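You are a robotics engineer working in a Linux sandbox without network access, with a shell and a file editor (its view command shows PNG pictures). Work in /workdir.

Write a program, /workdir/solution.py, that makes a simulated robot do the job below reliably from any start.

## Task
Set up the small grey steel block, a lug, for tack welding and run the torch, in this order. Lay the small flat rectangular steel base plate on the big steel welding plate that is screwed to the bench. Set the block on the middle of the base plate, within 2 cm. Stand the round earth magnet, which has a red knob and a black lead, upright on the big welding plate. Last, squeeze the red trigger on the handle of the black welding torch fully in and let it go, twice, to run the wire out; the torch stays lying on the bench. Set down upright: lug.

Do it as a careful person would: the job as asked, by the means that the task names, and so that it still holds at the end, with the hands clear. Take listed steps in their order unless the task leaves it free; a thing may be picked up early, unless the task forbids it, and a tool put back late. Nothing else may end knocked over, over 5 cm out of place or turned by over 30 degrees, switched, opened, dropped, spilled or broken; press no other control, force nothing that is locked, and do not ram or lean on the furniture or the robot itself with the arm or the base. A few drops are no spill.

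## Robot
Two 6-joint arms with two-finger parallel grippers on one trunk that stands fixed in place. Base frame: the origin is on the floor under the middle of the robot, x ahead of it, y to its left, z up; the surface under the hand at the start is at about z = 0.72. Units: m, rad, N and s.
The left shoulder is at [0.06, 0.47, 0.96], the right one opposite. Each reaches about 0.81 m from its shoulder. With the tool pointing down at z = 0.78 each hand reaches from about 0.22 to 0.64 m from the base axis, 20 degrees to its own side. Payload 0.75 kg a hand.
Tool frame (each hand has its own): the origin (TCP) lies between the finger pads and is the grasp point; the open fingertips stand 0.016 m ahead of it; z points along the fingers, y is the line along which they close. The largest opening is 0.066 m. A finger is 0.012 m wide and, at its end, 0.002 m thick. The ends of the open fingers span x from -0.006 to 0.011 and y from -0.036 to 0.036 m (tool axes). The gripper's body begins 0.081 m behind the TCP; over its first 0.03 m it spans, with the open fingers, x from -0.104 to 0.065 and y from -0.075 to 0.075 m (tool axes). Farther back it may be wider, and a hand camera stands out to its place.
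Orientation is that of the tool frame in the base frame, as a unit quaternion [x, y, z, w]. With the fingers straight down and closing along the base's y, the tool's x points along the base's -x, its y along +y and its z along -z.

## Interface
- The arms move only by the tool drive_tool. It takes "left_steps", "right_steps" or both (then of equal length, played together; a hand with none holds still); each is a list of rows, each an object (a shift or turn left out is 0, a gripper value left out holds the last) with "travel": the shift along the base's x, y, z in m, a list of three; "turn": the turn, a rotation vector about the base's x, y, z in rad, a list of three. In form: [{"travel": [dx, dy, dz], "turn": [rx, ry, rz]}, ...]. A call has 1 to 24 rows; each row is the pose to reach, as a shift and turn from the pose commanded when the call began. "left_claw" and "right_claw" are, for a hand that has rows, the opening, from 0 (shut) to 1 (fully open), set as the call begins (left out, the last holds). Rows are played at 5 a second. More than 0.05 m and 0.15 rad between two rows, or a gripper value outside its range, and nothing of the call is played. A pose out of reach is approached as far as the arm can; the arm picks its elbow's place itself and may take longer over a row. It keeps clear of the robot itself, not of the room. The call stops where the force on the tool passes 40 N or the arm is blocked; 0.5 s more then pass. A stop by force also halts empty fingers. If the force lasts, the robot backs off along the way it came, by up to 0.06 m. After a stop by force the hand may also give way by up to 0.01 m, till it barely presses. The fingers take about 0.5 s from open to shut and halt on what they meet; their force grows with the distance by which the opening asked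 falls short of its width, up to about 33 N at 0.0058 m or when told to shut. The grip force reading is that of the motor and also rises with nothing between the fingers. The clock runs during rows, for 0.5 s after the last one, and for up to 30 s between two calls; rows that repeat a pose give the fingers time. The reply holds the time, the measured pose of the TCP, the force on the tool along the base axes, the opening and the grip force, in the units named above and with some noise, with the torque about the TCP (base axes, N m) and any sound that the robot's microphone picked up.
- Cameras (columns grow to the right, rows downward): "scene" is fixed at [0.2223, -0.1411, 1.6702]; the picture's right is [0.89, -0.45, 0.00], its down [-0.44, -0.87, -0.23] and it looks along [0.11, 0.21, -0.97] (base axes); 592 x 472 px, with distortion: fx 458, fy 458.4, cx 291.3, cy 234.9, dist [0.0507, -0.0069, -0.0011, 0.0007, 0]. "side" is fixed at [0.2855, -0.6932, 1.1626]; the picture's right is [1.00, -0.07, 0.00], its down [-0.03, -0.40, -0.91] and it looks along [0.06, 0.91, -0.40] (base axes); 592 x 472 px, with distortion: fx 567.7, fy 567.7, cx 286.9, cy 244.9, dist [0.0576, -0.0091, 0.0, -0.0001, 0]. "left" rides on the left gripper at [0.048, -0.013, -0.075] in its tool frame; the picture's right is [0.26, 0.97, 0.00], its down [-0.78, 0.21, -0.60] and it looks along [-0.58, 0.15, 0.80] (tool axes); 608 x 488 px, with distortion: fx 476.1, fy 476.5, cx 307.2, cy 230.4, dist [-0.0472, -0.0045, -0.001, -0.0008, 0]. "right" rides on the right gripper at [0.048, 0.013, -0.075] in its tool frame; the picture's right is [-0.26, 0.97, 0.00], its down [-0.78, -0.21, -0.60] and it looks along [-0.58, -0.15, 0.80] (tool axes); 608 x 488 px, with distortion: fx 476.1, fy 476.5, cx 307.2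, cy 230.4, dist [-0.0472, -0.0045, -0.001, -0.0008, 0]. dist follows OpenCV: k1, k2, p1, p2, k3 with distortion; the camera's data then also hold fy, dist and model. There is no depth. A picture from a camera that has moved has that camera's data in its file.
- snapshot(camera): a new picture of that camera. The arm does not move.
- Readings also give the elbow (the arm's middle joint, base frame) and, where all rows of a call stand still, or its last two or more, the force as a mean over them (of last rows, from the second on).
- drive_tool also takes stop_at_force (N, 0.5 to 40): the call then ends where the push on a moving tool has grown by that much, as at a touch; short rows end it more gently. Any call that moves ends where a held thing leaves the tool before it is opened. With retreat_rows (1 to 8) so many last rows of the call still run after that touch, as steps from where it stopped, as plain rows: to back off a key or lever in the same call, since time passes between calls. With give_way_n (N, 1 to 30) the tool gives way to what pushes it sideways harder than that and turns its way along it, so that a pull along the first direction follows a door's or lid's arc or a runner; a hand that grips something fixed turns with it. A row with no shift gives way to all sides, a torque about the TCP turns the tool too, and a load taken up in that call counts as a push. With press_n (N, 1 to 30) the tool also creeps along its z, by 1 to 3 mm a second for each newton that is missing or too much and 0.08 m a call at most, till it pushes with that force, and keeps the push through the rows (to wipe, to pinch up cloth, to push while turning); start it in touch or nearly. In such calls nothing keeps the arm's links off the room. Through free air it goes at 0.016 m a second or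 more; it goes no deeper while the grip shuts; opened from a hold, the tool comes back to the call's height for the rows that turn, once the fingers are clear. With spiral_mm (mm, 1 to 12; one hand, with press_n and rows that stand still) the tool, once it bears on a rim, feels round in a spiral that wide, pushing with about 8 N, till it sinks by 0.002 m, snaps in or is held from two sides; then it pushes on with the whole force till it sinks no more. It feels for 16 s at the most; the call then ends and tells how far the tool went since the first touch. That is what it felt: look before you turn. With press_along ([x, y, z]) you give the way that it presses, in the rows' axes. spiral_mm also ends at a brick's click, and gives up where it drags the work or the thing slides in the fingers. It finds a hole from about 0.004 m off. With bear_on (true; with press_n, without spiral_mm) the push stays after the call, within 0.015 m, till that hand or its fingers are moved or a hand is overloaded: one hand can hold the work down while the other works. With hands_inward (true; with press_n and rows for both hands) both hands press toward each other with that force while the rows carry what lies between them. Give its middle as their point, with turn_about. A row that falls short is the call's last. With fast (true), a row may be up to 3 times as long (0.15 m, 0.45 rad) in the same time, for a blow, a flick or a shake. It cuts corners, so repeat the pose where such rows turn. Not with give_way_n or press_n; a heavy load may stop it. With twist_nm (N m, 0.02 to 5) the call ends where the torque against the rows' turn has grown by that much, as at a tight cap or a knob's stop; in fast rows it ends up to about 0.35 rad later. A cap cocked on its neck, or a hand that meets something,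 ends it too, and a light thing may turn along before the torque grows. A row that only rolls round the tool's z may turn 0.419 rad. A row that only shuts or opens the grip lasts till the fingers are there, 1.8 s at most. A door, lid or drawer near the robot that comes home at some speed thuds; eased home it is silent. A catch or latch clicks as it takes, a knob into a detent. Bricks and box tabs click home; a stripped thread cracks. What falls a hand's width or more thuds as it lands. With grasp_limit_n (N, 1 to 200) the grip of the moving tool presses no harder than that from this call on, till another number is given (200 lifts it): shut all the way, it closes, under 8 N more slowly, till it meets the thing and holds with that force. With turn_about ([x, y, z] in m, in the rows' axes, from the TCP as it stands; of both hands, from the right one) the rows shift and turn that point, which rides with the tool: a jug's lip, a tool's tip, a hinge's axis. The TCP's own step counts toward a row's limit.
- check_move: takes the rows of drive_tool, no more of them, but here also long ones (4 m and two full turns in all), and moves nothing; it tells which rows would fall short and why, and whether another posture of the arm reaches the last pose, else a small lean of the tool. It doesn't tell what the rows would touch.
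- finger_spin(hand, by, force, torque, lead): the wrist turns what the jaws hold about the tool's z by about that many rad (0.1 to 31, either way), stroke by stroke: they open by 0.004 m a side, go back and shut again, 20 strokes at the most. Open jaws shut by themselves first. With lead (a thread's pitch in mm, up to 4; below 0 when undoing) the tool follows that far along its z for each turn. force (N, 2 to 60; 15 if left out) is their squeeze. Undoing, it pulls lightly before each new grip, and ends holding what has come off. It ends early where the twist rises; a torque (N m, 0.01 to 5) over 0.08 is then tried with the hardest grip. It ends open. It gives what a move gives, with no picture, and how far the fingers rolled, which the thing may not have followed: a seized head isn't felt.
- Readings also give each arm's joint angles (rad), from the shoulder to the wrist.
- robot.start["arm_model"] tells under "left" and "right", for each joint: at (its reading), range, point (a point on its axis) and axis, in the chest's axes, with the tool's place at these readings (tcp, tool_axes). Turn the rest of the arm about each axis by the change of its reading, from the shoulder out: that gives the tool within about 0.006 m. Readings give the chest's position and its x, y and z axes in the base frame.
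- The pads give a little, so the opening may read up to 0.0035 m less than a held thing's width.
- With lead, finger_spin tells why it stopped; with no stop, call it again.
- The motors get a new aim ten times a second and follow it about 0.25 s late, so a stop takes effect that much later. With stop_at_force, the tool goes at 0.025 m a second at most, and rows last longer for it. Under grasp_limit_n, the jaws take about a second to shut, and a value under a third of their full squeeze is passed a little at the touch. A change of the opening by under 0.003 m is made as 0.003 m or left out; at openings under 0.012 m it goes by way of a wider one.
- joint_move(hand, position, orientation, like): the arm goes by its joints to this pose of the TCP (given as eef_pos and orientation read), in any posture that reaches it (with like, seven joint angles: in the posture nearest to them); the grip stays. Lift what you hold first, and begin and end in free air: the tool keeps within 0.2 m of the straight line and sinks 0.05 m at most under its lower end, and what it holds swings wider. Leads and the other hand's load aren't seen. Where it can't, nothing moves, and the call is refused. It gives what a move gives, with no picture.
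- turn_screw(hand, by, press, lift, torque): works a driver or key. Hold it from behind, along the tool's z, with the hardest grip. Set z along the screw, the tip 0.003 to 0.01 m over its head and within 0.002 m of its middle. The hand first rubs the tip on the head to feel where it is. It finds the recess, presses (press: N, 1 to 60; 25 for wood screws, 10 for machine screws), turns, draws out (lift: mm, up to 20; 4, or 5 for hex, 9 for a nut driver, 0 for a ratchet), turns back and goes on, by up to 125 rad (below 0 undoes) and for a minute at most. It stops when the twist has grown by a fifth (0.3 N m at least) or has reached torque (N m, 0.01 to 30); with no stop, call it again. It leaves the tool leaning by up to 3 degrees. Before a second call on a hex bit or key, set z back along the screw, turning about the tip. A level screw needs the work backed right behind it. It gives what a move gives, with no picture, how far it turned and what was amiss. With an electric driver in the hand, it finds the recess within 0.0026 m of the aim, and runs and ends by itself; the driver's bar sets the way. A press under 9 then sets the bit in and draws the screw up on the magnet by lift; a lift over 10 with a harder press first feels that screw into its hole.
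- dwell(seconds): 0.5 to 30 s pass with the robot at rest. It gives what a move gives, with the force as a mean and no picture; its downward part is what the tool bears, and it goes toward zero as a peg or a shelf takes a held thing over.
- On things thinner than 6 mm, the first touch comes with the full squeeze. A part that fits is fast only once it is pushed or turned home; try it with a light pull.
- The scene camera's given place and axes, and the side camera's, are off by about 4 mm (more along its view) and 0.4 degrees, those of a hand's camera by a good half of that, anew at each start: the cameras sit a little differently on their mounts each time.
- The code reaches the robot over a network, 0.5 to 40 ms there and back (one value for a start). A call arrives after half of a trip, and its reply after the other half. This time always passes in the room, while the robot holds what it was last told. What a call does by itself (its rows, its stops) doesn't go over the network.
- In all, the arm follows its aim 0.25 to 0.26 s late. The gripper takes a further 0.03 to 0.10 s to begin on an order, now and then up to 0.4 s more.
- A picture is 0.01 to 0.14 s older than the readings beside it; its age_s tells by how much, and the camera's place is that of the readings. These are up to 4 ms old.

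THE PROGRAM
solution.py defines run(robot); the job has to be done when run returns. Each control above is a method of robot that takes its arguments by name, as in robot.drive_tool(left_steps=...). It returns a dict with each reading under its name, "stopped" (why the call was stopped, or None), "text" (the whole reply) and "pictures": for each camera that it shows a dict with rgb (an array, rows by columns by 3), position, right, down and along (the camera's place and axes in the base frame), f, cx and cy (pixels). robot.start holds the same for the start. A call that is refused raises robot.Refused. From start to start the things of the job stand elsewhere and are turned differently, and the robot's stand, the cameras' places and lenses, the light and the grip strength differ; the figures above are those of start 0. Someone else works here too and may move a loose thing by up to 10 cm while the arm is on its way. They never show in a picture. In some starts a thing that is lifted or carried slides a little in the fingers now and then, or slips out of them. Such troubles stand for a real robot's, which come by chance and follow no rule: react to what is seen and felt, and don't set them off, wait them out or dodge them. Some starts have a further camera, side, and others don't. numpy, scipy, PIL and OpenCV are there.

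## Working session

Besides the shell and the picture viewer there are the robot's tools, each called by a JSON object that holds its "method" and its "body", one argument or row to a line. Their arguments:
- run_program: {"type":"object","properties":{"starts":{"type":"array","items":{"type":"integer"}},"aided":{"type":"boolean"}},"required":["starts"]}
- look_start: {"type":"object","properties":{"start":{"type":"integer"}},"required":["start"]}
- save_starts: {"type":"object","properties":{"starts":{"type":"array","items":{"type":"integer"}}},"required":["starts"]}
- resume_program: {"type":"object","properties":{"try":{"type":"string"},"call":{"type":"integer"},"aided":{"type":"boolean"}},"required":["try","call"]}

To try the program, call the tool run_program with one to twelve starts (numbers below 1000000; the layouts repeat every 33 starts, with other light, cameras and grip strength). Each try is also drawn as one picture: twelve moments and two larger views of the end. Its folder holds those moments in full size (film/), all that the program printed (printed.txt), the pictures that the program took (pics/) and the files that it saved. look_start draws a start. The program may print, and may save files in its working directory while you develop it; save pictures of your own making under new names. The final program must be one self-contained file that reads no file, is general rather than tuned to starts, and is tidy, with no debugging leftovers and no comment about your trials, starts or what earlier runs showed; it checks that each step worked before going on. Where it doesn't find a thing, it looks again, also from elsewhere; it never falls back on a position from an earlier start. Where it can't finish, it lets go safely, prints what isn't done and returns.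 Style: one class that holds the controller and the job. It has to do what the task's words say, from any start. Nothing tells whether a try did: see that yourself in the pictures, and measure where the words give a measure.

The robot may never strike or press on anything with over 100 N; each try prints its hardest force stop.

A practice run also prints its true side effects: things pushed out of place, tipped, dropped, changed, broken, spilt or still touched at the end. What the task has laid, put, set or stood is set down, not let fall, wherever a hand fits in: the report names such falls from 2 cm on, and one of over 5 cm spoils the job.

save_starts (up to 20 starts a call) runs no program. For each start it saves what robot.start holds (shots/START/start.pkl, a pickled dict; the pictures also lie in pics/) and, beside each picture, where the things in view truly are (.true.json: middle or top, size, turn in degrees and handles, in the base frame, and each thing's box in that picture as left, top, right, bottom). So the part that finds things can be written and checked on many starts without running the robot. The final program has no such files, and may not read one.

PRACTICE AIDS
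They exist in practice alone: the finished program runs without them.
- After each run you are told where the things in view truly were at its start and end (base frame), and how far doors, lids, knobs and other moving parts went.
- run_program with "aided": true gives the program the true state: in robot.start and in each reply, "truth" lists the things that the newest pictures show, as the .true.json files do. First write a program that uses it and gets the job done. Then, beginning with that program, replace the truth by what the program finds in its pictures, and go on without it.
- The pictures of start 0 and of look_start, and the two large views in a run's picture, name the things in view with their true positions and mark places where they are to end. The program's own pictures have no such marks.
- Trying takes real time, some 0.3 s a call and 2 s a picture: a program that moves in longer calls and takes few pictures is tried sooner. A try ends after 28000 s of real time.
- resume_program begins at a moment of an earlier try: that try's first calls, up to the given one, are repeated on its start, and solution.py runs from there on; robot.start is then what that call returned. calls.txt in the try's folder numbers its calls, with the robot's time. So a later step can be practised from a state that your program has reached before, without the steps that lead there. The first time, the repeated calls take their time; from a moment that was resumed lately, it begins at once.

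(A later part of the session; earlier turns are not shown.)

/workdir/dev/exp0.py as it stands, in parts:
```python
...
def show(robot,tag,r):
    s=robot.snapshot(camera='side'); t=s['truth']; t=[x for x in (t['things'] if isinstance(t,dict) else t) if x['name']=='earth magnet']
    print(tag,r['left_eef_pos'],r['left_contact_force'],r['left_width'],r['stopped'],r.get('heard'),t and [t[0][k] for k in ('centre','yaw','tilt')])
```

```bash
cd /workdir/dev; cat p2.py
```

```text
# ---------------------------------------------------------------- arms and planning

HANDS = ("left", "right")
SHOULDER = {"left": np.array([0.06, 0.47, 0.96]), "right": np.array([0.06, -0.47, 0.96])}
UPPER_ARM, FOREARM, WRIST = 0.3059, 0.300, 0.1997
JOINT_LOW = np.array([-2.6, -2.8, 0.65, -2.6, 0.25, -2.95])
JOINT_HIGH = np.array([2.6, -0.21, 2.75, 2.6, 2.1, 2.95])
LIFT, ELBOW = 1, 2   # the joints that raise the upper arm and bend the elbow
STRETCHED = 1.25     # an elbow that is bent less than this
PARKED = {"left": np.array([0.0, 0.21, 0.97, -1.8, 0.0]),
          "right": np.array([0.0, -0.21, 0.97, 1.8, 0.0])}

# Boxes to keep clear of, as x, y and z ranges: the robot's platform in the base frame; the
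# grinder, its rest, post and buttons, the pot, the welder and the hand tools from the middle
# of the welding plate (x to the right along it, y away from the robot); the torch in its frame.
PLATFORM = ((-0.3, 0.18), (-0.6, 0.6), (0.78, 0.84))
FIXTURES = (((0.365, 0.62), (0.035, 0.35), (0, 0.19)),
            ((0.363, 0.43), (-0.02, 0.035), (0.1, 0.115)),
            ((0.425, 0.438), (0.008, 0.025), (0, 0.11)),
            ((0.46, 0.545), (0.0, 0.045), (0, 0.065)),
            ((0.25, 0.36), (0.17, 0.28), (0, 0.105)),
            ((0.73, 1.1), (-0.04, 0.4), (0, 0.28)),
            ((-0.36, -0.22), (-0.16, 0.11), (0, 0.04)),
            ((0.0, 0.16), (0.18, 0.26), (0, 0.04)))
TORCH = (((-0.04, 0.12), (-0.021, 0.021), (0, 0.03)),
         ((-0.11, -0.04), (-0.005, 0.015), (0, 0.022)),
         ((-0.19, -0.11), (-0.075, 0.015), (0, 0.022)))

GAPS = (0.004, -0.001, -0.006)   # to those boxes; the smaller ones use up their safety margin

YAWS = np.radians(np.arange(0, 360, 10))
LEANS = np.radians(np.arange(-30, 51, 10))
STAGES = corners(np.arange(0.28, 0.62, 0.03), np.arange(-0.2, 0.25, 0.03), (BENCH_Z,))
LOOKOUTS = corners((0.28, 0.5), np.linspace(-0.4, 0.4, 5), (BENCH_Z,))
MIDDLE = np.array([0.35, 0, BENCH_Z])   # of the bench within reach
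PLATE_SPOTS = corners(np.linspace(-0.15, 0.15, 4), (-0.1, 0, 0.1), (WELDING_PLATE[2],))


def tool_axes(poses):
    return about(2, poses[..., 3]) @ about(1, np.pi - poses[..., 4])


def joint_angles(hand, place, axes):
    """Waist, shoulder, elbow, forearm roll, wrist pitch and wrist roll for these tool poses."""
    reach = place - WRIST * axes[..., 2] - SHOULDER[hand]
    span = np.linalg.norm(reach, axis=-1)
    waist, rise = np.arctan2(reach[..., 1], reach[..., 0]), np.arcsin(reach[..., 2] / span)
    upper, fore = (np.arccos(np.clip((a * a + span ** 2 - b * b) / (2 * a * span), -1, 1))
                   for a, b in ((UPPER_ARM, FOREARM), (FOREARM, UPPER_ARM)))
    w = about(1, rise - fore) @ about(2, -waist) @ axes @ about(1, -np.pi / 2)
    return np.stack([waist, -rise - upper, upper + fore, np.arctan2(w[..., 1, 0], -w[..., 2, 0]),
                     np.arccos(np.clip(w[..., 0, 0], -1, 1)),
                     np.arctan2(w[..., 0, 1], w[..., 0, 2])], -1)


def tool_pose(hand, q):
    """The tool's place and axes at these joint angles."""
    upper = about(2, q[..., 0]) @ about(1, q[..., 1])
    fore = upper @ about(1, q[..., 2])
    axes = (fore @ about(0, q[..., 3]) @ about(1, q[..., 4]) @ about(0, q[..., 5])
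            @ about(1, np.pi / 2))
    return (SHOULDER[hand] + UPPER_ARM * upper[..., 0] + FOREARM * fore[..., 0]
            + WRIST * axes[..., 2]), axes


def step_between(hand, start, end):
    """The tool's shift and turn from one set of joint angles to another."""
    (origin, place), (before, after) = tool_pose(hand, np.array([start, end]))
    return place - origin, Rotation.from_matrix(after @ before.T).as_rotvec()


def soft_joints(q, stickiness):
    """How far each joint sags under the arm's weight, and how far friction lets it trail."""
    forearm = FOREARM * np.cos(q[LIFT] + q[ELBOW])
    reach = UPPER_ARM * np.cos(q[LIFT]) + forearm
    return (np.array([0, 0.063 * reach, 0.02 * forearm, 0, 0, 0]),
            np.array([0.002, stickiness * max(reach, 0.25), 0.0065, 0.001, 0.002, 0.002]))


def pose_of(place, axes):
    yaw = np.arctan2(-axes[0, 1], axes[1, 1])
    return np.r_[place, yaw, np.arctan2(axes[:2, 2] @ [np.cos(yaw), np.sin(yaw)], -axes[2, 2])]


def backed(pose, distance, aside=0.0):
    """The pose drawn back along the fingers, and shifted toward the camera's side."""
    moved = np.array(pose, float)
    moved[..., :3] += tool_axes(moved) @ np.array([aside, 0, -distance])
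    return moved


def raised(pose, height):
    return pose + np.array([0, 0, height, 0, 0])


def bearing_of(hand, place):
    """The direction in which a place lies from the shoulder."""
    return np.arctan2(place[1] - SHOULDER[hand][1], place[0] - SHOULDER[hand][0])


def swung(hand, pose, angle):
    """The pose to which the waist alone takes the hand."""
    place = SHOULDER[hand] + about(2, angle) @ (pose[:3] - SHOULDER[hand])
    return np.r_[place, pose[3] + angle, pose[4]]


def path_through(hand, stops, stride):
    """Poses a stride apart from stop to stop, ending gently.

    The wrist swings round the shoulder, so the arm is nowhere more stretched than at a stop.
    """
    stops = np.array(stops, float)
    offset = backed(stops, WRIST)[:, :2] - SHOULDER[hand][:2]
    bearing = np.arctan2(offset[:, 1], offset[:, 0])
    z, yaw, lean = stops[:, 2:].T
    polar = np.c_[np.hypot(*offset.T), bearing, z, wrap(yaw - bearing), lean]
    rows = []
    for a, b in zip(polar, polar[1:]):
        d = b - a
        shift = np.linalg.norm([d[0], d[1] * max(a[0], b[0]), d[2]])
        turn = np.hypot(d[1] + d[3], d[4])
        count = int(np.ceil(max(shift / stride, turn / 0.12, 1e-6)))
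        rows += [a + d * (k + 1) / count for k in range(count)]
    rows.insert(-1, b - 0.3 * d / count)
    radius, bearing, z, yaw, lean = np.array(rows).T
    path = np.c_[radius * np.cos(bearing), radius * np.sin(bearing), z, yaw + bearing, lean]
    path[:, :2] += SHOULDER[hand][:2] + WRIST * tool_axes(path)[:, :2, 2]
    return path


def in_turns(start, end, bend):
    """Steps between two sets of joint angles, each with the joint that moves alone, if any.

    In a stretched arm the friction of shoulder and elbow together reads as a force that would
    stop it. So they move in turns, with the shoulder always on the raised side of the way
    and the elbow going by no more than `bend` at a time. With no `bend` they move together.
    """
    if not bend or min(start[ELBOW], end[ELBOW]) > STRETCHED:
        return [(end, None)]
    way = np.linspace(start, end, 2 + int(abs(end - start)[ELBOW] / bend))
    rising, steps = end[LIFT] < start[LIFT], []
    for a, b in zip(way, way[1:]):
        middle = np.array(a if rising else b)
        middle[LIFT] = min(a[LIFT], b[LIFT])
        steps += zip((middle, b), (LIFT, ELBOW) if rising else (ELBOW, LIFT))
    return steps


def gripper_balls(hand):
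    """Balls (x, y, z, radius) in the tool frame that cover the gripper; the fingers come first."""
    fingers = [(0.003, side * y, z, r) for side in (-1, 1) for y, z, r in
               ((0.034, 0.011, 0.005), (0.038, -0.005, 0.01), (0.042, -0.025, 0.016),
                (0.049, -0.055, 0.025))]
    rail = [(0, y, -0.088, 0.022) for y in (-0.058, -0.02, 0.02, 0.058)]
    camera = (0.052, -0.013 if hand == "left" else 0.013, -0.082, 0.02)
    body = [(-0.095, 0, -0.112, 0.03), (-0.055, 0, -0.115, 0.032)]
    return np.array(fingers + rail + [camera] + body + [(0, 0, z, 0.04) for z in (-0.13, -0.2)])


def extent(thing):
    """The thing as an obstacle: its frame and its box."""
    length, width, height = thing.size
    return thing, ((-length / 2, length / 2), (-width / 2, width / 2), (0, height))


def higher_than(level, obstacles):
    return [(frame, box) for frame, box in obstacles if frame.foot[2] + box[2][1] > level + 0.003]


def distance_to(obstacles, points):
    """How far each point is from the nearest obstacle."""
    nearest = np.ones(np.shape(points)[:-1])
    for frame, box in obstacles:
        low, high = np.array(box).T
        local = to_local(frame, points)
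        nearest = np.minimum(nearest, np.linalg.norm(local - np.clip(local, low, high), axis=-1))
    return nearest


def awkwardness(hand, poses, obstacles, load=np.zeros((0, 4)), least_gap=GAPS[0]):
    """The cost of each pose: it rises near a joint's limit or an obstacle, to infinity."""
    axes = tool_axes(poses)
    q = joint_angles(hand, poses[..., :3], axes)
    margin = np.minimum(q - JOINT_LOW, JOINT_HIGH - q)
    cost = np.where(margin.min(-1) > 0, (np.clip(1 - margin / 0.4, 0, 1) ** 2).sum(-1), np.inf)
    cost += 8 * np.maximum(STRETCHED - q[..., ELBOW], 0) ** 2
    possible = np.isfinite(cost)
    balls = np.vstack([gripper_balls(hand), load])
    centres = poses[possible][:, None, :3] + balls[:, :3] @ axes[possible].swapaxes(1, 2)
    gaps = distance_to(obstacles, centres) - balls[:, 3]
    over_bench = (centres[..., 2] - balls[:, 3] - BENCH_Z)[:, 8:len(balls) - len(load)]
    gap = np.minimum(gaps.min(1), over_bench.min(1))
    cost[possible] += np.where(gap > least_gap, 3 * np.maximum(1 - gap / 0.025, 0) ** 2, np.inf)
    return cost


def vantage(hand, pose, obstacles):
    """A pose from which the hand's camera looks down on this one, as upright as the arm lets it."""
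    leans = np.minimum(pose[4], (0.2, 0.35, 0.5, 0.7, 0.9))
    poses = backed(np.c_[np.tile(pose[:4], (len(leans), 1)), leans], 0.11, 0.035)
    return poses[(np.minimum(awkwardness(hand, poses, obstacles), 20) + 5 * leans).argmin()]


def way_up(hand, pose, obstacles):
    """The steepest free way off a pose, between straight up and back along the fingers."""
    for way in np.linspace(raised(pose, 1), backed(pose, 1), 5) - pose:
        poses = pose + np.outer((0.02, 0.04, 0.06), way)
        if np.isfinite(awkwardness(hand, poses, obstacles, least_gap=0.008)).all():
            break
    return way


def grip_of(size):
    """How a thing is held: how far ahead of the TCP and how high on it, the turns of the hand
    against its length that fit with their costs, and the cost of leaning."""
    turns = np.full(len(YAWS), np.inf)
    if size == MAGNET:
        return 0.004, 0.037, np.zeros(len(YAWS)), 1.0
    turns[::18] = 0
    if size == BASE_PLATE:
        return 0.014, 0.002, turns, 8.0
    if size == TORCH_HANDLE:
        return 0.012, 0.015, turns, 3.0
    if size == LUG_FALLEN[0]:
        return 0.012, 0.011, np.roll(turns, 9), 0.5
    if size == LUG_FALLEN[1]:
        return 0.012, 0.022, turns, 0.5
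    turns[9::18] = 0.5
    return 0.007, 0.023, turns, 2.0


def grasp_pose(size, foot, yaw, lean):
    """The hand's pose on a thing that stands at foot; the last three may be arrays."""
    depth, height = grip_of(size)[:2]
    angles = np.stack(np.broadcast_arrays(foot[..., 0], yaw, lean)[1:], -1)
    axes = about(2, angles[..., 0]) @ about(1, np.pi - angles[..., 1])
    lift = height + (0.005 * np.abs(np.sin(angles[..., 1:])) if size == BASE_PLATE else 0)
    return np.concatenate([foot + lift * UP - axes @ np.array([0.004, 0, depth]), angles], -1)


def grasp_costs(hand, size, feet, yaws, room):
    """The cost of holding a thing at each foot, by yaw and lean of the hand.

    `room` holds the obstacles, the gap to them, and the poses at which things have gone wrong.
    """
    feet = np.reshape(feet, (-1, 1, 1, 3))
    obstacles = higher_than(feet[..., 2].max(), room.obstacles)
    poses = grasp_pose(size, feet, yaws[:, None], LEANS)
    cost = awkwardness(hand, poses, obstacles, least_gap=room.gap) + grip_of(size)[3] * LEANS ** 2
    possible = np.isfinite(cost)
    cost[possible] += 0.3 * awkwardness(hand, backed(poses[possible], 0.05), obstacles,
                                        least_gap=room.gap)
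    for failed_hand, failed in room.failures:
        apart = wrap(poses - failed) / [0.018, 0.018, 0.018, 0.6, 0.4]
        cost += 1.5 * (failed_hand == hand) * np.exp(-(apart ** 2).sum(-1))
    return cost


def tipping(lug, up):
    """How to tip a lug whose top points along `up`: into which size, by which turns of the hand.

    Tipping brings up the face that lies ahead of the hand. None for a lug that stands right.
    """
    turns = grip_of(lug.size)[2]
    if lug.size in LUG_FALLEN:
        ahead = about(2, lug.yaw + YAWS)[..., 0]
        return SimpleNamespace(into=LUG, turns=np.where(ahead @ up > -0.5, turns, np.inf))
    if up[2] < -0.5:
        return SimpleNamespace(into=LUG_FALLEN[0], turns=grip_of(LUG_FALLEN[0])[2])
    return None


def place_costs(hand, size, feet, room, tip):
    """The cost of setting a thing down at each foot, by yaw and by the lean at which it was taken.

    A lug is tipped by taking it at the least lean and setting it down at the greatest.
    """
    cost = grasp_costs(hand, tip.into if tip else size, feet, YAWS, room)
    return np.where(LEANS == LEANS[0], cost[..., -1:], np.inf) if tip else cost


def best_transfer(thing, feet, prices, room, tip=None):
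    """The easiest way to take a thing and set it down at one of these feet.

    `prices` is the cost of the thing ending at each foot with each of YAWS.
    """
    turn_costs = tip.turns if tip else grip_of(thing.size)[2]
    best = SimpleNamespace(cost=np.inf)
    for hand in HANDS:
        picks = grasp_costs(hand, thing.size, thing.foot, thing.yaw + YAWS, room)[0]
        picks = picks + turn_costs[:, None]
        places = place_costs(hand, thing.size, feet, room, tip)
        for turn, lean in np.argwhere(np.isfinite(picks)):
            swing = np.abs(wrap(YAWS - thing.yaw - YAWS[turn]))
            total = picks[turn, lean] + places[..., lean] + np.roll(prices, turn, 1) + 0.2 * swing
            spot, yaw = np.unravel_index(total.argmin(), total.shape)
            if total[spot, yaw] < best.cost:
                goal = thing_at(feet[spot], feet[spot][2], YAWS[yaw] - YAWS[turn],
                                tip.into if tip else thing.size)
                best = SimpleNamespace(cost=total[spot, yaw], hand=hand, goal=goal, turn=YAWS[turn],
                                       lean=LEANS[lean], last_lean=LEANS[-1 if tip else lean])
    return best


def onward_costs(size, stages, feet, prices, room, tip):
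    """What it costs to bring a thing on to one of these feet from each stage and each of YAWS."""
    turn_costs = tip.turns if tip else grip_of(size)[2]
    onward = np.full((len(stages), len(YAWS)), np.inf)
    for hand in HANDS:
        places = place_costs(hand, size, feet, room, tip) + prices.min(1)[:, None, None]
        whole = (grasp_costs(hand, size, stages, YAWS, room) + places.min((0, 1))).min(-1)
        for turn in np.flatnonzero(np.isfinite(turn_costs)):
            onward = np.minimum(onward, np.roll(whole, -turn, 1) + turn_costs[turn])
    return onward


def best_route(hand, start, goal, obstacles, load=np.zeros((0, 4))):
    """The stops from start to goal: up, across and down, as low as the obstacles let it be.

    A load is kept above the higher of its two places, and may be drawn back as it is lifted.
    """
    heights, behind = (0, 0.015, 0.035, 0.06, 0.1, 0.16), -np.r_[about(2, start[3])[:, 0], 0, 0]
    least = 0.03 + np.maximum([goal[2] - start[2], start[2] - goal[2]], 0) if len(load) else (0, 0)
    routes, climb = [], 30 if len(load) else 8
    backs = (0, 0.05, 0.09) if len(load) else (0,)
    for up, down, back in itertools.product(heights, heights, backs):
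        stops = [start, raised(start, least[0] + up) + back * behind,
                 raised(goal, least[1] + down), goal]
        path = path_through(hand, stops, 0.015)
        away = np.minimum(*(np.linalg.norm(path[:, :3] - end[:3], axis=1) for end in (start, goal)))
        cost = np.where(away > 0.03, awkwardness(hand, path, obstacles, load),
                        awkwardness(hand, path, obstacles))
        worst = np.sort(np.minimum(cost, 30))[-5:].mean()
        routes.append((worst + climb * (up + down) + 3 * back, stops))
    return min(routes, key=lambda route: route[0])[1][1:]
```

```bash
cd /workdir/dev; cat exp0.py; echo ------; cat dbgc.py; echo -----; cat dbg0.py; for r in 047 048 049 050 051 052; do echo "=== $r"; cat ../runs/${r}_start247/printed.txt | head -50; done; echo; cat ../runs/046_start247/printed.txt
```

```text
import numpy as np
Z=[{'travel':[0,0,0]}]*3
def show(robot,tag,r):
    s=robot.snapshot(camera='side'); t=s['truth']; t=[x for x in (t['things'] if isinstance(t,dict) else t) if x['name']=='earth magnet']
    print(tag,r['left_eef_pos'],r['left_contact_force'],r['left_width'],r['stopped'],r.get('heard'),t and [t[0][k] for k in ('centre','yaw','tilt')])
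------
_init=Job.__init__
def init(s,r):
    _init(s,r); s.things={LUG:thing_at(LUGAT,.74,0,LUG)}
Job.__init__=init
class Film(Dbg):
    def drive(self,hand,stops,**k):
        try: super().drive(hand,stops,**k)
        finally:
            if self.arms[hand].carrying is not None: self.shot()
    def shot(self):
        self.robot.snapshot(camera='side' if 'side' in self.robot.start['pictures'] or 1 else 'scene'); t=self.robot.T.get('earth magnet'); print('  shot',self.robot.n,t and (t['centre'],t['yaw']))
    def set_fingers(self,*a):
        w=super().set_fingers(*a); self.shot(); return w
Dbg=Film
-----


import pickle, time, traceback, builtins
TR=open('trace.txt','w')
def print(*a,**k):
    builtins.print(*a,file=TR,flush=True)
    if not str(a[0]).startswith(('  ','SURVEY','PLAN','Setback','DRAG')): builtins.print(*[str(x)[-300:] for x in a])
np.set_printoptions(suppress=True, precision=1, linewidth=200)
LOG=[]; JL=[]
TN={BASE_PLATE:'steel base plate',LUG:'steel lug',MAGNET:'earth magnet',TORCH_HANDLE:'torch trigger'}
def fmt(t): return f'({t.foot[0]*1000:.1f},{t.foot[1]*1000:.1f},{t.foot[2]*1000:.0f}) {np.degrees(t.yaw):.1f}'
def fp(p): return f'({p[0]*1000:.1f},{p[1]*1000:.1f},{p[2]*1000:.1f}) {np.degrees(p[3]):.1f} {np.degrees(p[4]):.1f}'
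def pack(view): return SimpleNamespace(**{**vars(view),'rgb':view.rgb.astype(np.uint8),'usable':view.usable.copy()})
class Spy:
    def __init__(s,robot): s.r=robot; s.start=robot.start if 'left' in (robot.start.get('pictures') or {}) and 'right' in robot.start['pictures'] else dict(robot.start,pictures={c:robot.snapshot(camera=c)['pictures'][c] for c in ('left','right','scene')}); s.Refused=robot.Refused; s.T={}; s.n=0; s.up(robot.start)
    def up(s,r):
        t=r.get('truth')
        if t:
            for x in (t['things'] if isinstance(t,dict) else t): s.T[x['name']]=x
        return r
    def __getattr__(s,k):
        def f(**kw):
            s.n+=1
            return s.up(getattr(s.r,k)(**kw))
        return f
_fit=fit_thing
def fit_thing(view,thing,pivot,spread,reaches,*a,**k):
    r=_fit(view,thing,pivot,spread,reaches,*a,**k); LAST['fit']=r
    return r
LAST={}
class Dbg(Job):
    def truth(self,kind):
        t=self.robot.T[TN[kind]]; c=np.array(t['centre'])
        if kind==TORCH_HANDLE:
            y=np.arctan2(t['axis'][1],t['axis'][0])-np.pi/2
            return thing_at(c+about(2,y)@[0,.016,0],BENCH_Z,y,kind)
        return thing_at(c,t['foot_top_z'][0],np.radians(t['yaw']),kind)
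    def drive(self,hand,stops,**k):
        a=self.arms[hand]
        try: super().drive(hand,stops,**k)
        finally:
            e=self.pose(hand)-stops[-1]
            print(f"  #{self.robot.n} t{self.reading['clock']} {hand[0]} to {fp(stops[-1])} err {e[:3]*1000} {np.degrees(wrap(e[3:]))} F{np.round(self.reading[hand+'_contact_force'])} w{self.width(hand)*1000:.1f}",'touch' if k.get('touching') else round(a.stickiness*1000))
    def set_fingers(self,hand,o,*a,**k):
        w=super().set_fingers(hand,o,*a,**k); print(f"  #{self.robot.n} fingers {o} w {w*1000:.1f} grip {self.reading[hand+'_grip_force']} at {fp(self.pose(hand))}",self.reading.get('heard')); return w
    def look(self,camera):
        v=super().look(camera)
        LOG.append(dict(n=self.robot.n,cam=camera,view=pack(v),T=dict(self.robot.T),things=dict(self.things),plate=self.plate,pose=self.true_pose(camera) if camera in HANDS else None))
        return v
    def sight(self,hand,thing,radius):
        LAST['fit']=None; r=super().sight(hand,thing,radius)
        LOG[-1].update(thing=thing,radius=radius); f=LAST['fit']; a=self.arms[hand]
        print(f"  #{self.robot.n} sight {thing.size} {fmt(thing)} ->",r and f"{fmt(r)} {r.size if r.size!=thing.size else ''}",f and f"share {f[3]:.2f}",f"tilt {np.degrees(Rotation.from_matrix(a.tilt).as_rotvec())} rise {a.rise*1000:.1f} mount {a.mount_share:.2f}")
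        return r
    def identify(self,kind,view,spot=None):
        r=super().identify(kind,view,spot); c=sorted(LAST['found'],key=lambda x:-x[0])
        b=[x for x in c if np.linalg.norm(x[1].foot-c[0][1].foot)>.03]
        print(f"SURVEY #{self.robot.n} {TN[kind]} {'' if spot is None else spot[:2]*1000}",r and fmt(r),f"{c[0][0] if c else 0:.2f}/{b[0][0] if b else 0:.2f}",b and fmt(b[0][1]))
        return r
    def inspect(self,t):
        r=super().inspect(t); b=self.things.get(BASE_PLATE); print('SURVEY inspect',fmt(t),r and (fmt(r),r.size,b and to_local(b,r.foot)[:2]*1000)); return r
    def transfer(self,kind,plan):
        print(f"PLAN {TN[kind]} {plan.hand} cost {plan.cost:.1f} turn {np.degrees(plan.turn):.0f} lean {np.degrees(plan.lean):.0f} goal {fmt(plan.goal)}")
        super().transfer(kind,plan)
    def note_top(self,p):
        super().note_top(p); print('  top',round(max(t@w for t in self.lug_tops for w in (p,p[::-1])),2),self.lug_up)
    def drag(self,*a):
        r=super().drag(*a); print('DRAG',r); return r
    def slide_torch_back(self,*a):
        r=super().slide_torch_back(*a); print('PLAN push torch',r,fmt(self.things[TORCH_HANDLE]),fmt(self.torch_home)); return r
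    def draw_in(self,*a):
        print('PLAN draw in'); super().draw_in(*a)
    def slide_magnet(self,*a):
        print('PLAN slide magnet'); return super().slide_magnet(*a)
_lik=likeliest
def likeliest(found,least):
    LAST['found']=found; return _lik(found,least)
def run(robot):
    t0=time.time(); J=Dbg(Spy(robot))
    try: J.work()
    except Exception: print(traceback.format_exc())
    pickle.dump(LOG,open('log.pkl','wb')); print('real',round(time.time()-t0),'calls',J.robot.n,'clock',J.reading['clock'])
=== 047
Not done: standing the earth magnet on the welding plate; squeezing the torch's trigger twice.
real 231 calls 69 clock 995.2
=== 048
Not done: standing the earth magnet on the welding plate; squeezing the torch's trigger twice.
real 174 calls 58 clock 964.6
=== 049
start [0.5563, 0.1402, 0.7689] [-11.6, 5.7, 7.8] 0.0313 None None {'centre': [0.565, 0.135, 0.755], 'yaw': -58.0}
[{'name': 'earth magnet', 'centre': [0.565, 0.135, 0.755], 'size': [0.059, 0.05, 0.046], 'yaw': -58.0, 'tilt': 0, 'foot_top_z': [0.732, 0.778]}]
open [0.5559, 0.1399, 0.7689] [-3.9, 3.2, 0.2] 0.0392 None None {'centre': [0.565, 0.135, 0.755], 'yaw': -58.0}
wait [0.5561, 0.1399, 0.769] [-2.7, 1.9, 0.6] 0.0392 None None {'centre': [0.565, 0.135, 0.755], 'yaw': -58.0}
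open [0.5568, 0.1403, 0.7692] [7.4, -5.7, -0.1] 0.0661 None None {'centre': [0.565, 0.135, 0.755], 'yaw': -58.0}
up [0.5548, 0.1471, 0.8108] [-0.2, -0.1, -8.6] 0.0661 None None {'centre': [0.565, 0.135, 0.755], 'yaw': -58.0}
wait [0.5573, 0.1462, 0.8165] [3.9, -3.7, -6.2] 0.0661 None None {'centre': [0.565, 0.135, 0.755], 'yaw': -58.0}
=== 050
start [0.5606, 0.1408, 0.7706] [-5.7, 0.8, 5.8] 0.0313 None None {'centre': [0.566, 0.131, 0.757], 'yaw': -57.0, 'tilt': 5}
push [0.5611, 0.1406, 0.7704] [-15.1, 6.5, 11.9] 0.0313 None None {'centre': [0.567, 0.131, 0.757], 'yaw': -57.0, 'tilt': 5}
push [0.5631, 0.1398, 0.7683] [-13.4, 3.9, 11.0] 0.0313 None None {'centre': [0.569, 0.128, 0.755], 'yaw': -56.0, 'tilt': 0}
push [0.5634, 0.1396, 0.7682] [-15.0, 5.6, 14.0] 0.0313 None None {'centre': [0.57, 0.128, 0.755], 'yaw': -56.0, 'tilt': 0}
push [0.5643, 0.1387, 0.7679] [-15.4, 6.3, 16.2] 0.0313 None None {'centre': [0.571, 0.127, 0.755], 'yaw': -56.0, 'tilt': 0}
open [0.5627, 0.1358, 0.7678] [-7.4, 2.6, 0.4] 0.0661 None None {'centre': [0.597, 0.052, 0.76], 'yaw': -87.0, 'tilt': 16}
up [0.5552, 0.1475, 0.7933] [-2.2, -0.6, -7.8] 0.0661 None None {'centre': [0.597, 0.052, 0.76], 'yaw': -87.0, 'tilt': 16}
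=== 051
up [0.556, 0.1402, 0.7691] [-0.9, -1.0, -2.7] 0.0313 None None [[0.565, 0.135, 0.755], -58.0, 0]
up [0.5551, 0.1405, 0.7695] [4.0, -3.4, -12.1] 0.0311 None None [[0.564, 0.135, 0.755], -58.0, 0]
up [0.5532, 0.1415, 0.7694] [14.1, -12.1, -17.6] 0.0311 None None [[0.562, 0.136, 0.755], -57.0, 0]
up [0.55, 0.1431, 0.7699] [12.9, -12.1, -22.9] 0.0311 None None [[0.559, 0.138, 0.755], -57.0, 0]
up [0.548, 0.1444, 0.7698] [13.3, -12.4, -28.2] 0.0311 None None [[0.557, 0.139, 0.755], -57.0, 0]
up [0.5467, 0.1459, 0.77] [-2.4, 2.6, -1.8] 0.0311 stopped in row 2 (left hand): the force on the tool passed its limit at 40 N (the readings are from after the stop); the commanded pose is now the measured one None [[0.555, 0.14, 0.755], -58.0, 0]
down [0.547, 0.1459, 0.7698] [-4.3, 2.7, 7.8] 0.0311 None None [[0.555, 0.14, 0.755], -58.0, 0]
down [0.5479, 0.1449, 0.7697] [-13.8, 9.9, 13.1] 0.0311 None None [[0.556, 0.14, 0.755], -58.0, 0]
down [0.5498, 0.1437, 0.7696] [-18.0, 13.0, 17.4] 0.0311 None None [[0.558, 0.138, 0.755], -58.0, 0]
down [0.5518, 0.1422, 0.7693] [-15.0, 10.6, 20.7] 0.0311 None None [[0.56, 0.136, 0.755], -58.0, 0]
down [0.5543, 0.1403, 0.7692] [-17.0, 11.3, 23.3] 0.0311 None None [[0.562, 0.134, 0.755], -58.0, 0]
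down [0.5562, 0.1389, 0.769] [-20.4, 14.6, 27.3] 0.0311 None None [[0.564, 0.133, 0.755], -58.0, 0]
down [0.5575, 0.137, 0.7691] [2.1, -3.6, 1.6] 0.0311 stopped in row 2 (left hand): the force on the tool passed its limit at 40 N (the readings are from after the stop); the commanded pose is now the measured one None [[0.566, 0.132, 0.755], -58.0, 0]
down [0.5575, 0.137, 0.7691] [-0.6, -1.5, 7.2] 0.0311 None None [[0.566, 0.132, 0.755], -58.0, 0]
down [0.5583, 0.1368, 0.7692] [-1.2, 0.4, 10.1] 0.0311 None None [[0.567, 0.131, 0.755], -58.0, 0]
down [0.5601, 0.1356, 0.7689] [-6.8, 2.7, 13.7] 0.0311 None None [[0.568, 0.13, 0.755], -58.0, 0]
clock: 936.7
left_eef_pos: [0.5601, 0.1356, 0.7689]
left_orientation: [0.961, -0.089, 0.259, 0.036]
left_contact_force: [-6.8, 2.7, 13.7]
left_ft_torque: [0.62, 0.32, 0.23]
left_width: 0.0311
left_grip_force: 31.6
left_joint angles: [0.66, 0.843, 0.0, 1.346, -0.45, 0.506, -2.32]
left_elbow: [0.268, 0.308, 1.1149]
right_eef_pos: [-0.0015, -0.2108, 0.9732]
right_orientation: [0.785, -0.62, -0.001, 0.0]
right_contact_force: [0.3, -0.4, 0.6]
right_ft_torque: [0.03, -0.05, 0.01]
right_width: 0.0661
right_grip_force: 0.0
right_joint angles: [1.803, -0.26, 0.0, 2.143, 0.002, 1.257, -0.003]
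right_elbow: [0.0638, -0.4891, 1.2651]
left joints allow a turn about the tool's z of: [0.698, -5.236]
chest position: [-0.0002, 0.0002, 0.96]
chest axes: [[1.0, 0.0, 0.0004], [0.0, 1.0, -0.0001], [-0.0004, 0.0001, 1.0]]
stops so far: 2, the hardest at 40 N
=== 052
down [0.5611, 0.1406, 0.7704] [-14.5, 5.5, 12.8] 0.0313 None None [[0.566, 0.131, 0.757], -57.0, 5]
down [0.5626, 0.1396, 0.7685] [-11.1, 3.1, 10.6] 0.0313 None None [[0.569, 0.128, 0.755], -56.0, 0]
down [0.5633, 0.1394, 0.7683] [-14.2, 5.5, 14.9] 0.0313 None None [[0.57, 0.128, 0.755], -56.0, 0]
down [0.564, 0.1387, 0.768] [-15.1, 5.9, 17.6] 0.0313 None None [[0.571, 0.127, 0.755], -56.0, 0]
up [0.5639, 0.1386, 0.7681] [-5.4, 0.0, 8.5] 0.0313 None None [[0.571, 0.127, 0.755], -56.0, 0]
up [0.5633, 0.1393, 0.7683] [7.1, -7.3, 1.3] 0.0313 None None [[0.57, 0.128, 0.755], -56.0, 0]
up [0.5617, 0.1405, 0.7685] [15.0, -10.9, -4.1] 0.0313 None None [[0.568, 0.129, 0.755], -56.0, 0]
up [0.5576, 0.1422, 0.7691] [16.6, -12.3, -6.9] 0.0313 None None [[0.564, 0.131, 0.755], -56.0, 1]
up [0.5551, 0.1435, 0.7695] [12.0, -9.5, -9.1] 0.0313 None None [[0.561, 0.133, 0.756], -56.0, 2]
up [0.5522, 0.1448, 0.7701] [14.3, -11.0, -12.5] 0.0313 None None [[0.558, 0.134, 0.756], -57.0, 3]
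up [0.5519, 0.1451, 0.7787] [17.7, -13.4, -12.6] 0.0313 None None [[0.558, 0.134, 0.765], -57.0, 3]
up [0.55, 0.146, 0.7829] [2.3, -4.6, -12.2] 0.0313 None None [[0.556, 0.135, 0.768], -57.0, 4]
down [0.5516, 0.1456, 0.7836] [12.6, -9.0, -8.2] 0.0313 None None [[0.558, 0.135, 0.77], -56.0, 3]
down [0.5537, 0.1444, 0.7848] [5.0, -5.1, -4.0] 0.0313 None None [[0.56, 0.134, 0.771], -56.0, 3]
down [0.5558, 0.1434, 0.7858] [-0.8, -2.6, -1.1] 0.0313 None None [[0.562, 0.133, 0.772], -56.0, 2]
down [0.5572, 0.1429, 0.786] [-6.2, 1.5, 2.3] 0.0313 None None [[0.563, 0.132, 0.773], -56.0, 2]
down [0.5573, 0.1426, 0.7815] [-6.8, 0.2, 2.5] 0.0313 None None [[0.564, 0.132, 0.768], -56.0, 2]
down [0.5571, 0.1427, 0.7746] [-6.5, 0.7, 3.1] 0.0313 None None [[0.563, 0.132, 0.761], -56.0, 2]
down [0.557, 0.1426, 0.7694] [-8.4, 1.5, 4.2] 0.0313 None None [[0.564, 0.132, 0.755], -57.0, 1]
down [0.5588, 0.1418, 0.769] [-14.4, 4.4, 8.2] 0.0313 None None [[0.565, 0.131, 0.755], -56.0, 1]
down [0.5611, 0.1406, 0.7685] [-13.7, 5.0, 11.7] 0.0313 None None [[0.567, 0.129, 0.755], -56.0, 0]
down [0.5627, 0.1396, 0.7682] [-9.5, 4.0, 13.2] 0.0313 None None [[0.569, 0.128, 0.755], -56.0, 0]
up [0.5626, 0.1395, 0.7683] [-6.8, 0.1, 6.9] 0.0313 None None [[0.569, 0.128, 0.755], -56.0, 0]
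up [0.5615, 0.1404, 0.7686] [3.8, -3.5, -0.4] 0.0313 None None [[0.568, 0.129, 0.755], -56.0, 0]
up [0.5596, 0.1415, 0.7685] [16.4, -10.8, -5.6] 0.0313 None None [[0.566, 0.13, 0.755], -56.0, 0]
up [0.5562, 0.1434, 0.7694] [14.0, -9.8, -7.7] 0.0313 None None [[0.563, 0.132, 0.756], -56.0, 1]
up [0.5533, 0.1448, 0.7702] [18.5, -12.0, -12.0] 0.0313 None None [[0.559, 0.134, 0.756], -57.0, 2]
up [0.5513, 0.1457, 0.7722] [6.3, -5.6, -12.4] 0.0313 None None [[0.557, 0.135, 0.758], -57.0, 3]
up [0.551, 0.1457, 0.7787] [7.1, -5.7, -12.2] 0.0313 None None [[0.557, 0.135, 0.764], -57.0, 3]
up [0.5506, 0.1459, 0.7847] [2.6, -4.1, -12.6] 0.0313 None None [[0.557, 0.135, 0.771], -56.0, 4]

Setback: the fingers shut to 0.0574 m.
Setback: no hand can get at the earth magnet.
Setback: no hand can get at the earth magnet.
Setback: no hand can get at the earth magnet.
Setback: no hand can get at the earth magnet.
Setback: no hand can get at the earth magnet.
Setback: no hand can get at the earth magnet.
Setback: no hand can get at the earth magnet.
Setback: no hand can get at the earth magnet.
Setback: no hand can get at the earth magnet.
Setback: no hand can get at the earth magnet.
Setback: no hand can get at the earth magnet.
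Setback: no hand can get at the earth magnet.
Setback: no hand can get at the earth magnet.
Not done: standing the earth magnet on the welding plate; squeezing the torch's trigger twice.
```

```bash
cd /workdir/runs; cat 052_start247/solution.py | tail -22; head -5 052_start247/calls.txt; grep -n -i "resum\|repeat" 052_start247/calls.txt | head; wc -l 05[0-2]_start247/calls.txt 04[6-9]_start247/calls.txt; echo; tail -20 050_start247/solution.py; echo; cat 047_start247/trace.txt | cut -c1-200 | tail -90
```

```text
import numpy as np
Z=[{'travel':[0,0,0]}]*3
def show(robot,tag,r):
    s=robot.snapshot(camera='side'); t=s['truth']; t=[x for x in (t['things'] if isinstance(t,dict) else t) if x['name']=='earth magnet']
    print(tag,r['left_eef_pos'],r['left_contact_force'],r['left_width'],r['stopped'],r.get('heard'),t and [t[0][k] for k in ('centre','yaw','tilt')])
def run(robot):
    def go(tag,dz,n):
        for k in range(n): show(robot,tag,robot.drive_tool(left_steps=[{'travel':[0,0,dz]}]*2))
    go('down',-.004,4); go('up',.008,8); go('down',-.006,10); go('up',.008,8)
1 5.5 s drive_tool
2 8.8 s drive_tool
3 14.2 s drive_tool
4 19.5 s drive_tool
5 24.9 s drive_tool
  303 050_start247/calls.txt
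  304 051_start247/calls.txt
  349 052_start247/calls.txt
  372 046_start247/calls.txt
  298 047_start247/calls.txt
  287 048_start247/calls.txt
  284 049_start247/calls.txt
 2197 total

import numpy as np
def run(robot):
    def show(tag,r):
        s=robot.snapshot(camera='side'); t=s['truth']; t=[x for x in (t['things'] if isinstance(t,dict) else t) if x['name']=='earth magnet']
        print(tag,r['left_eef_pos'],r['left_contact_force'],r['left_width'],r['stopped'],r.get('heard'),t and {k:t[0][k] for k in ('centre','yaw','tilt')})
        return t
    Z=[{'travel':[0,0,0]}]*3
    show('start',robot.drive_tool(left_steps=Z))
    for k in range(4):
        show('push',robot.drive_tool(left_steps=[{'travel':[0,0,-.004]}]*2))
    show('open',robot.drive_tool(left_steps=Z,left_claw=1))
    show('up',robot.drive_tool(left_steps=[{'travel':[0,0,.01*k]} for k in range(1,8)]))

  #1 t807.8 l to (0.0,210.0,970.0) -103.1 0.0 err [ 0.3 -0.7 -0.6] [ 0.1 -0.2] F[ 5. 10. -4.] w66.1 43
  #2 t809.4 r to (0.0,-210.0,970.0) 103.1 0.0 err [ 0.  -1.9 -0.6] [ 0.2 -0.4] F[ 0. -2. -7.] w66.1 44
SURVEY #3 torch trigger  (565.0,-196.1,720) 276.3 0.57/-1.79 (503.5,23.6,720) 256.7
SURVEY #3 earth magnet  (479.7,34.4,720) 0.0 1.00/0.00 []
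SURVEY #3 steel base plate  (603.1,332.2,732) 142.5 0.86/0.41 (570.0,342.0,732) 0.0
SURVEY #3 steel lug  None 0.26/0.25 (568.9,-326.1,720) 60.0
  #6 t828.7 l to (604.8,338.7,863.8) 190.0 -20.0 err [-1.7 -1.  -2.1] [ 0.5 -0.1] F[-0. -1.  2.] w66.1 43
  #7 sight (0.1, 0.06, 0.008) (603.1,332.2,732) 142.5 -> (599.0,336.3,732) 139.6  share 0.94 tilt [ 0.2 -0.4  0. ] rise 2.3 mount 1.00
  top 1.0 [0. 0. 1.]
  #8 sight (0.04, 0.02, 0.03) (597.0,342.1,740) 0.0 -> (603.5,342.9,740) -20.0  share 0.92 tilt [ 2.6 -1.4 -0. ] rise 4.3 mount 1.00
SURVEY inspect (601.0,338.0,740) 0.0 ('(607.6,338.8,740) -20.0', (0.04, 0.02, 0.03), array([ 0.4, -8. ]))
PLAN earth magnet left cost 1.3 turn 110 lean -30 goal (561.7,136.8,732) 10.0
  #20 t893.3 l to (469.4,62.8,871.2) 110.0 -30.0 err [-0.1  0.7  0.4] [-0.3 -0.2] F[ 9. -6. -7.] w66.1 43
  #21 sight (0.05, 0.05, 0.046) (479.7,34.4,720) 0.0 -> (479.9,46.1,720) -0.0  share 1.00 tilt [ 2.6 -1.5 -0. ] rise 5.6 mount 1.00
  #23 t900.1 l to (478.0,51.2,818.5) 110.0 -30.0 err [ 0.1  1.3 -2.3] [-0.2  0.2] F[-11.   9.   2.] w66.1 41
  #25 t908.8 l to (478.0,51.2,780.5) 110.0 -30.0 err [-0.  -1.9  5.7] [ 0.2 -0.5] F[ 4. -2.  5.] w66.1 41
  #26 t912.0 l to (478.0,51.2,780.5) 110.0 -30.0 err [-0.6  1.7 -6.1] [-0.2  0.7] F[-13.   9.   5.] w66.1 41
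  #27 t915.1 l to (478.0,51.2,780.5) 110.0 -30.0 err [ 1.2 -1.2  1.7] [ 0.2 -0.4] F[ 1. -2.  2.] w66.1 41
  #28 sight (0.05, 0.05, 0.046) (479.9,46.1,720) -0.0 -> (476.8,41.3,720) 0.0  share 1.00 tilt [ 2.2 -1.8  0. ] rise 4.0 mount 1.00
  #30 t921.6 l to (475.0,46.4,764.5) 110.0 -30.0 err [ 0.4 -0.8  3.2] [ 0.1 -0.2] F[-3.  2.  5.] w66.1 44
  #31 sight (0.05, 0.05, 0.046) (476.8,41.3,720) 0.0 -> (476.4,40.9,720) -0.0  share 1.00 tilt [ 1.6 -1.8  0. ] rise 3.3 mount 1.00
  #32 t926.1 l to (474.5,46.0,758.5) 110.0 -30.0 err [-0.8  0.4  0.3] [0.1 0.1] F[-1.  1.  4.] w66.1 44
  #33 fingers 0.0 w 31.3 grip 32.0 at (473.7,46.6,758.6) 110.1 -29.9 None
  shot 35 ([0.478, 0.035, 0.743], -66.0)
  #37 t934.0 l to (473.7,46.6,786.6) 110.1 -29.9 err [-4.3  0.3 -9.7] [-0.4  0.9] F[-4.  3. -1.] w31.3 touch
  shot 39 ([0.473, 0.036, 0.761], -66.0)
  #41 t940.4 l to (473.7,46.6,800.6) 110.1 -29.9 err [ 3.1 -1.6  1.8] [ 0.  -0.5] F[  9.  -8. -10.] w31.3 44
  shot 43 ([0.481, 0.034, 0.787], -66.0)
  #45 t950.3 l to (559.0,141.6,800.5) 120.0 -30.0 err [-4.4 -3.2  1.3] [-0.9  0.2] F[-8. -0.  0.] w31.3 44
  shot 47 ([0.56, 0.129, 0.785], -58.0)
  #48 t953.5 l to (559.0,141.6,796.5) 120.0 -30.0 err [ 2.  -0.2  3.2] [ 0.2 -0.4] F[ 0. -4.  2.] w31.3 44
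  shot 50 ([0.567, 0.132, 0.783], -57.0)
  #52 t959.9 l to (559.0,141.6,778.5) 120.0 -30.0 err [-0.3  1.  -0.1] [ 0.  -0.2] F[ 0. -3.  2.] w31.3 touch
  shot 54 ([0.564, 0.133, 0.761], -57.0)
  #55 t963.1 l to (559.0,141.6,773.5) 120.0 -30.0 err [-0.3  0.7  0.8] [-0.1 -0. ] F[-13.   5.   4.] w31.3 touch
  shot 57 ([0.564, 0.133, 0.757], -57.0)
  #58 t966.3 l to (559.0,141.6,768.5) 120.0 -30.0 err [ 1.7 -0.9  5.3] [ 0.1 -0.6] F[-6.  0.  6.] w31.3 touch
  shot 60 ([0.566, 0.131, 0.757], -57.0)
  #61 t969.5 l to (559.0,141.6,770.5) 120.0 -30.0 err [ 2.3 -0.9  3.7] [ 0.3 -0.5] F[ 7. -6. -4.] w31.3 touch
  #62 fingers 1.0 w 66.1 grip 0.1 at (560.2,139.1,774.0) 120.0 -30.8 None
  shot 64 ([0.618, -0.001, 0.748], -91.0)
  #66 t981.6 l to (560.2,139.1,834.0) 120.0 -30.8 err [4.2 3.2 4.7] [ 0.8 -0.6] F[-3.  1. -7.] w66.1 44
  #69 t995.2 l to (0.0,210.0,970.0) -103.1 0.0 err [ 2.   1.3 -1.8] [0.6 0.5] F[ -1. -11.   2.] w66.1 44
Not done: standing the earth magnet on the welding plate; squeezing the torch's trigger twice.
real 231 calls 69 clock 995.2
```

```bash
cd /workdir/runs; cat 048_start247/trace.txt | cut -c1-200 | tail -70
```

```text
  #1 t807.7 l to (0.0,210.0,970.0) -103.1 0.0 err [-0.2 -0.4 -0.7] [ 0.5 -0.2] F[ 4. 10. -5.] w66.1 43
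  #2 t809.3 r to (0.0,-210.0,970.0) 103.1 0.0 err [-0.4 -2.1 -0.3] [ 0.3 -0.4] F[ 2. -3. -7.] w66.1 44
SURVEY #3 torch trigger  (560.5,-224.7,720) 298.7 0.55/0.05 (562.5,-191.0,720) 299.1
SURVEY #3 earth magnet  (480.1,34.4,720) 0.0 1.02/0.00 []
SURVEY #3 steel base plate  (600.7,334.0,732) 142.5 0.86/0.43 (570.0,342.0,732) 0.0
SURVEY #3 steel lug  None 0.26/0.26 (560.9,-168.1,720) 120.0
  #6 t826.9 l to (604.8,338.7,863.8) 190.0 -20.0 err [-0.5 -1.2  1. ] [ 0.1 -0.4] F[-4.  1.  3.] w66.1 43
  #7 sight (0.1, 0.06, 0.008) (600.7,334.0,732) 142.5 -> (598.5,336.4,732) 139.7  share 0.94 tilt [ 0.2 -0.3  0. ] rise 2.3 mount 1.00
  top 1.0 [0. 0. 1.]
  #8 sight (0.04, 0.02, 0.03) (598.9,340.3,740) 0.0 -> (603.1,343.3,740) -19.7  share 0.42 tilt [ 2.8 -1.3 -0. ] rise 3.7 mount 1.00
SURVEY inspect (601.0,338.0,740) 0.0 ('(605.2,341.0,740) -19.7', (0.04, 0.02, 0.03), array([ 0.6, -8.3]))
PLAN earth magnet left cost 1.2 turn 160 lean -30 goal (561.7,136.9,732) 10.0
  #12 t849.1 l to (451.7,44.7,871.2) 160.0 -30.0 err [-1.2 -2.7  1.2] [-0.2 -0.2] F[  6. -10.  -5.] w66.1 43
  #13 sight (0.05, 0.05, 0.046) (480.1,34.4,720) 0.0 -> (479.9,46.1,720) -0.0  share 1.00 tilt [ 2.8 -0.8 -0. ] rise 3.0 mount 1.00
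  #15 t855.9 l to (474.8,48.0,818.5) 160.0 -30.0 err [-0.3  4.2 -2.2] [0.2 0.1] F[-2.  2.  3.] w66.1 45
  #17 t864.6 l to (474.8,48.0,780.5) 160.0 -30.0 err [ 0.5 -3.7 -0.9] [-0.4  0. ] F[-3.  2.  3.] w66.1 45
  #18 sight (0.05, 0.05, 0.046) (479.9,46.1,720) -0.0 -> (477.2,41.0,720) 0.0  share 1.00 tilt [ 2.2 -0.6 -0. ] rise 2.5 mount 1.00
  #19 t869.0 l to (472.1,42.9,764.5) 160.0 -30.0 err [1.4 2.8 1.5] [ 0.4 -0.1] F[-3.  2.  4.] w66.1 45
  #20 sight (0.05, 0.05, 0.046) (477.2,41.0,720) 0.0 -> (477.1,40.5,720) 0.0  share 1.00 tilt [ 1.8 -0.5 -0. ] rise 2.4 mount 1.00
  #21 t873.5 l to (471.9,42.4,758.5) 160.0 -30.0 err [-3.4 -1.4 -3.7] [-0.4  0.3] F[-6.  8.  4.] w66.1 45
  #22 t876.7 l to (471.9,42.4,758.5) 160.0 -30.0 err [ 4.8 -2.6  5.9] [-0.1 -0.7] F[ 12. -14.  -7.] w66.1 44
  #23 t881.0 l to (471.9,42.4,758.5) 160.0 -30.0 err [-0.5  1.7 -0.3] [0.5 0.4] F[-0.  0. -1.] w66.1 44
  #24 fingers 0.0 w 31.3 grip 32.0 at (471.1,43.8,758.2) 160.4 -29.7 None
  shot 25 ([0.479, 0.036, 0.743], -67.0)
  #27 t888.9 l to (471.1,43.8,786.2) 160.4 -29.7 err [ -3.2   2.7 -12.2] [-0.8  1.1] F[ 5. -8. -2.] w31.3 touch
  shot 28 ([0.475, 0.039, 0.759], -68.0)
  #30 t895.2 l to (471.1,43.8,800.2) 160.4 -29.7 err [ 1.  -0.3  4.7] [ 0.5 -0.4] F[ 0.  1. -9.] w31.3 44
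  shot 31 ([0.48, 0.036, 0.79], -67.0)
  #33 t905.1 l to (556.3,137.8,800.5) 170.0 -30.0 err [-2.2 -4.4  1.5] [-1.1 -0.3] F[-1. -1.  3.] w31.3 44
  shot 34 ([0.563, 0.128, 0.785], -59.0)
  #35 t908.3 l to (556.3,137.8,796.5) 170.0 -30.0 err [-1.2 -1.5  0.5] [-0.   0.4] F[-8.  3.  2.] w31.1 44
  shot 36 ([0.564, 0.131, 0.781], -58.0)
  #38 t914.6 l to (556.3,137.8,778.5) 170.0 -30.0 err [ 0.3  1.2 -0.2] [ 0.1 -0.4] F[-5.  2.  2.] w31.1 touch
  shot 39 ([0.565, 0.133, 0.762], -57.0)
  #40 t917.8 l to (556.3,137.8,773.5) 170.0 -30.0 err [-0.5  2.3 -1.9] [-0.1 -0.1] F[-8.  2.  3.] w31.3 touch
  shot 41 ([0.565, 0.135, 0.755], -58.0)
  #42 t920.9 l to (556.3,137.8,768.5) 170.0 -30.0 err [0.  2.2 3. ] [ 0.  -0.5] F[-12.   7.   9.] w31.3 touch
  shot 43 ([0.565, 0.135, 0.755], -58.0)
  #44 t924.1 l to (556.3,137.8,763.5) 170.0 -30.0 err [1.2 1.2 8. ] [ 0.2 -0.5] F[-24.  14.  14.] w31.1 touch
  shot 45 ([0.566, 0.134, 0.755], -58.0)
  #47 t931.6 l to (557.5,139.0,741.4) 170.2 -30.5 err [ 9.8 -4.7 29.2] [-0.2 -3.1] F[-14.   6.  23.] w31.3 touch
  shot 48 ([0.576, 0.129, 0.755], -57.0)
  #49 t935.0 l to (567.3,134.3,770.6) 170.0 -33.6 err [ 1.1 -1.6  2.1] [ 0.1 -0.3] F[-5.  2. -6.] w31.3 touch
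  shot 50 ([0.577, 0.127, 0.757], -57.0)
  #51 t938.2 l to (567.3,134.3,772.6) 170.0 -33.6 err [ 1.9 -0.9  1.1] [ 0.3 -0.4] F[ 12. -14.  -9.] w31.3 touch
  #52 fingers 1.0 w 66.1 grip 0.0 at (571.0,136.5,774.0) 170.6 -34.1 None
  shot 53 ([0.597, 0.077, 0.76], -87.0)
  #55 t949.6 l to (571.0,136.5,834.0) 170.6 -34.1 err [4.7 3.6 6.4] [ 0.9 -0.8] F[-4.  3. -6.] w66.1 44
  #58 t964.6 l to (0.0,210.0,970.0) -103.1 0.0 err [ 1.  -0.3 -2.8] [-0.3  0.4] F[ -2. -14.   2.] w66.1 44
Not done: standing the earth magnet on the welding plate; squeezing the torch's trigger twice.
real 174 calls 58 clock 964.6
```

```bash
cd /workdir/runs; sed -n '280,296p' 052_start247/calls.txt; sed -n '280,292p' 047_start247/calls.txt
cd /workdir; cat dev/exp0.py > solution.py; cat >> solution.py <<'E'
def run(robot):
    def go(tag,dz,n):
        for k in range(n):
            r=robot.drive_tool(left_steps=[{'travel':[0,0,dz]}]*2); show(robot,tag,r)
        return r
    def far(tag,dz):
        r=robot.drive_tool(left_steps=[{'travel':[0,0,dz*k/8]} for k in (1,2,3,4,5,6,7,8,8)]); show(robot,tag,r)
    go('down',-.004,4)
    far('UP',.11); far('DOWN',-.08)
    go('down',-.006,7); go('up',.008,7)
E
```

```text
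280 959.0 s drive_tool
281 959.9 s drive_tool
282 959.9 s snapshot
283 960.0 s snapshot
284 963.1 s drive_tool
285 963.1 s snapshot
286 963.2 s snapshot
287 966.3 s drive_tool
288 966.3 s snapshot
289 966.4 s snapshot
290 967.3 s drive_tool
291 967.4 s snapshot
292 968.3 s drive_tool
293 968.3 s snapshot
294 969.3 s drive_tool
295 969.3 s snapshot
296 970.2 s drive_tool
280 959.0 s drive_tool
281 959.9 s drive_tool
282 959.9 s snapshot
283 960.0 s snapshot
284 963.1 s drive_tool
285 963.1 s snapshot
286 963.2 s snapshot
287 966.3 s drive_tool
288 966.3 s snapshot
289 966.4 s snapshot
290 969.5 s drive_tool
291 971.6 s drive_tool
292 971.7 s snapshot
```

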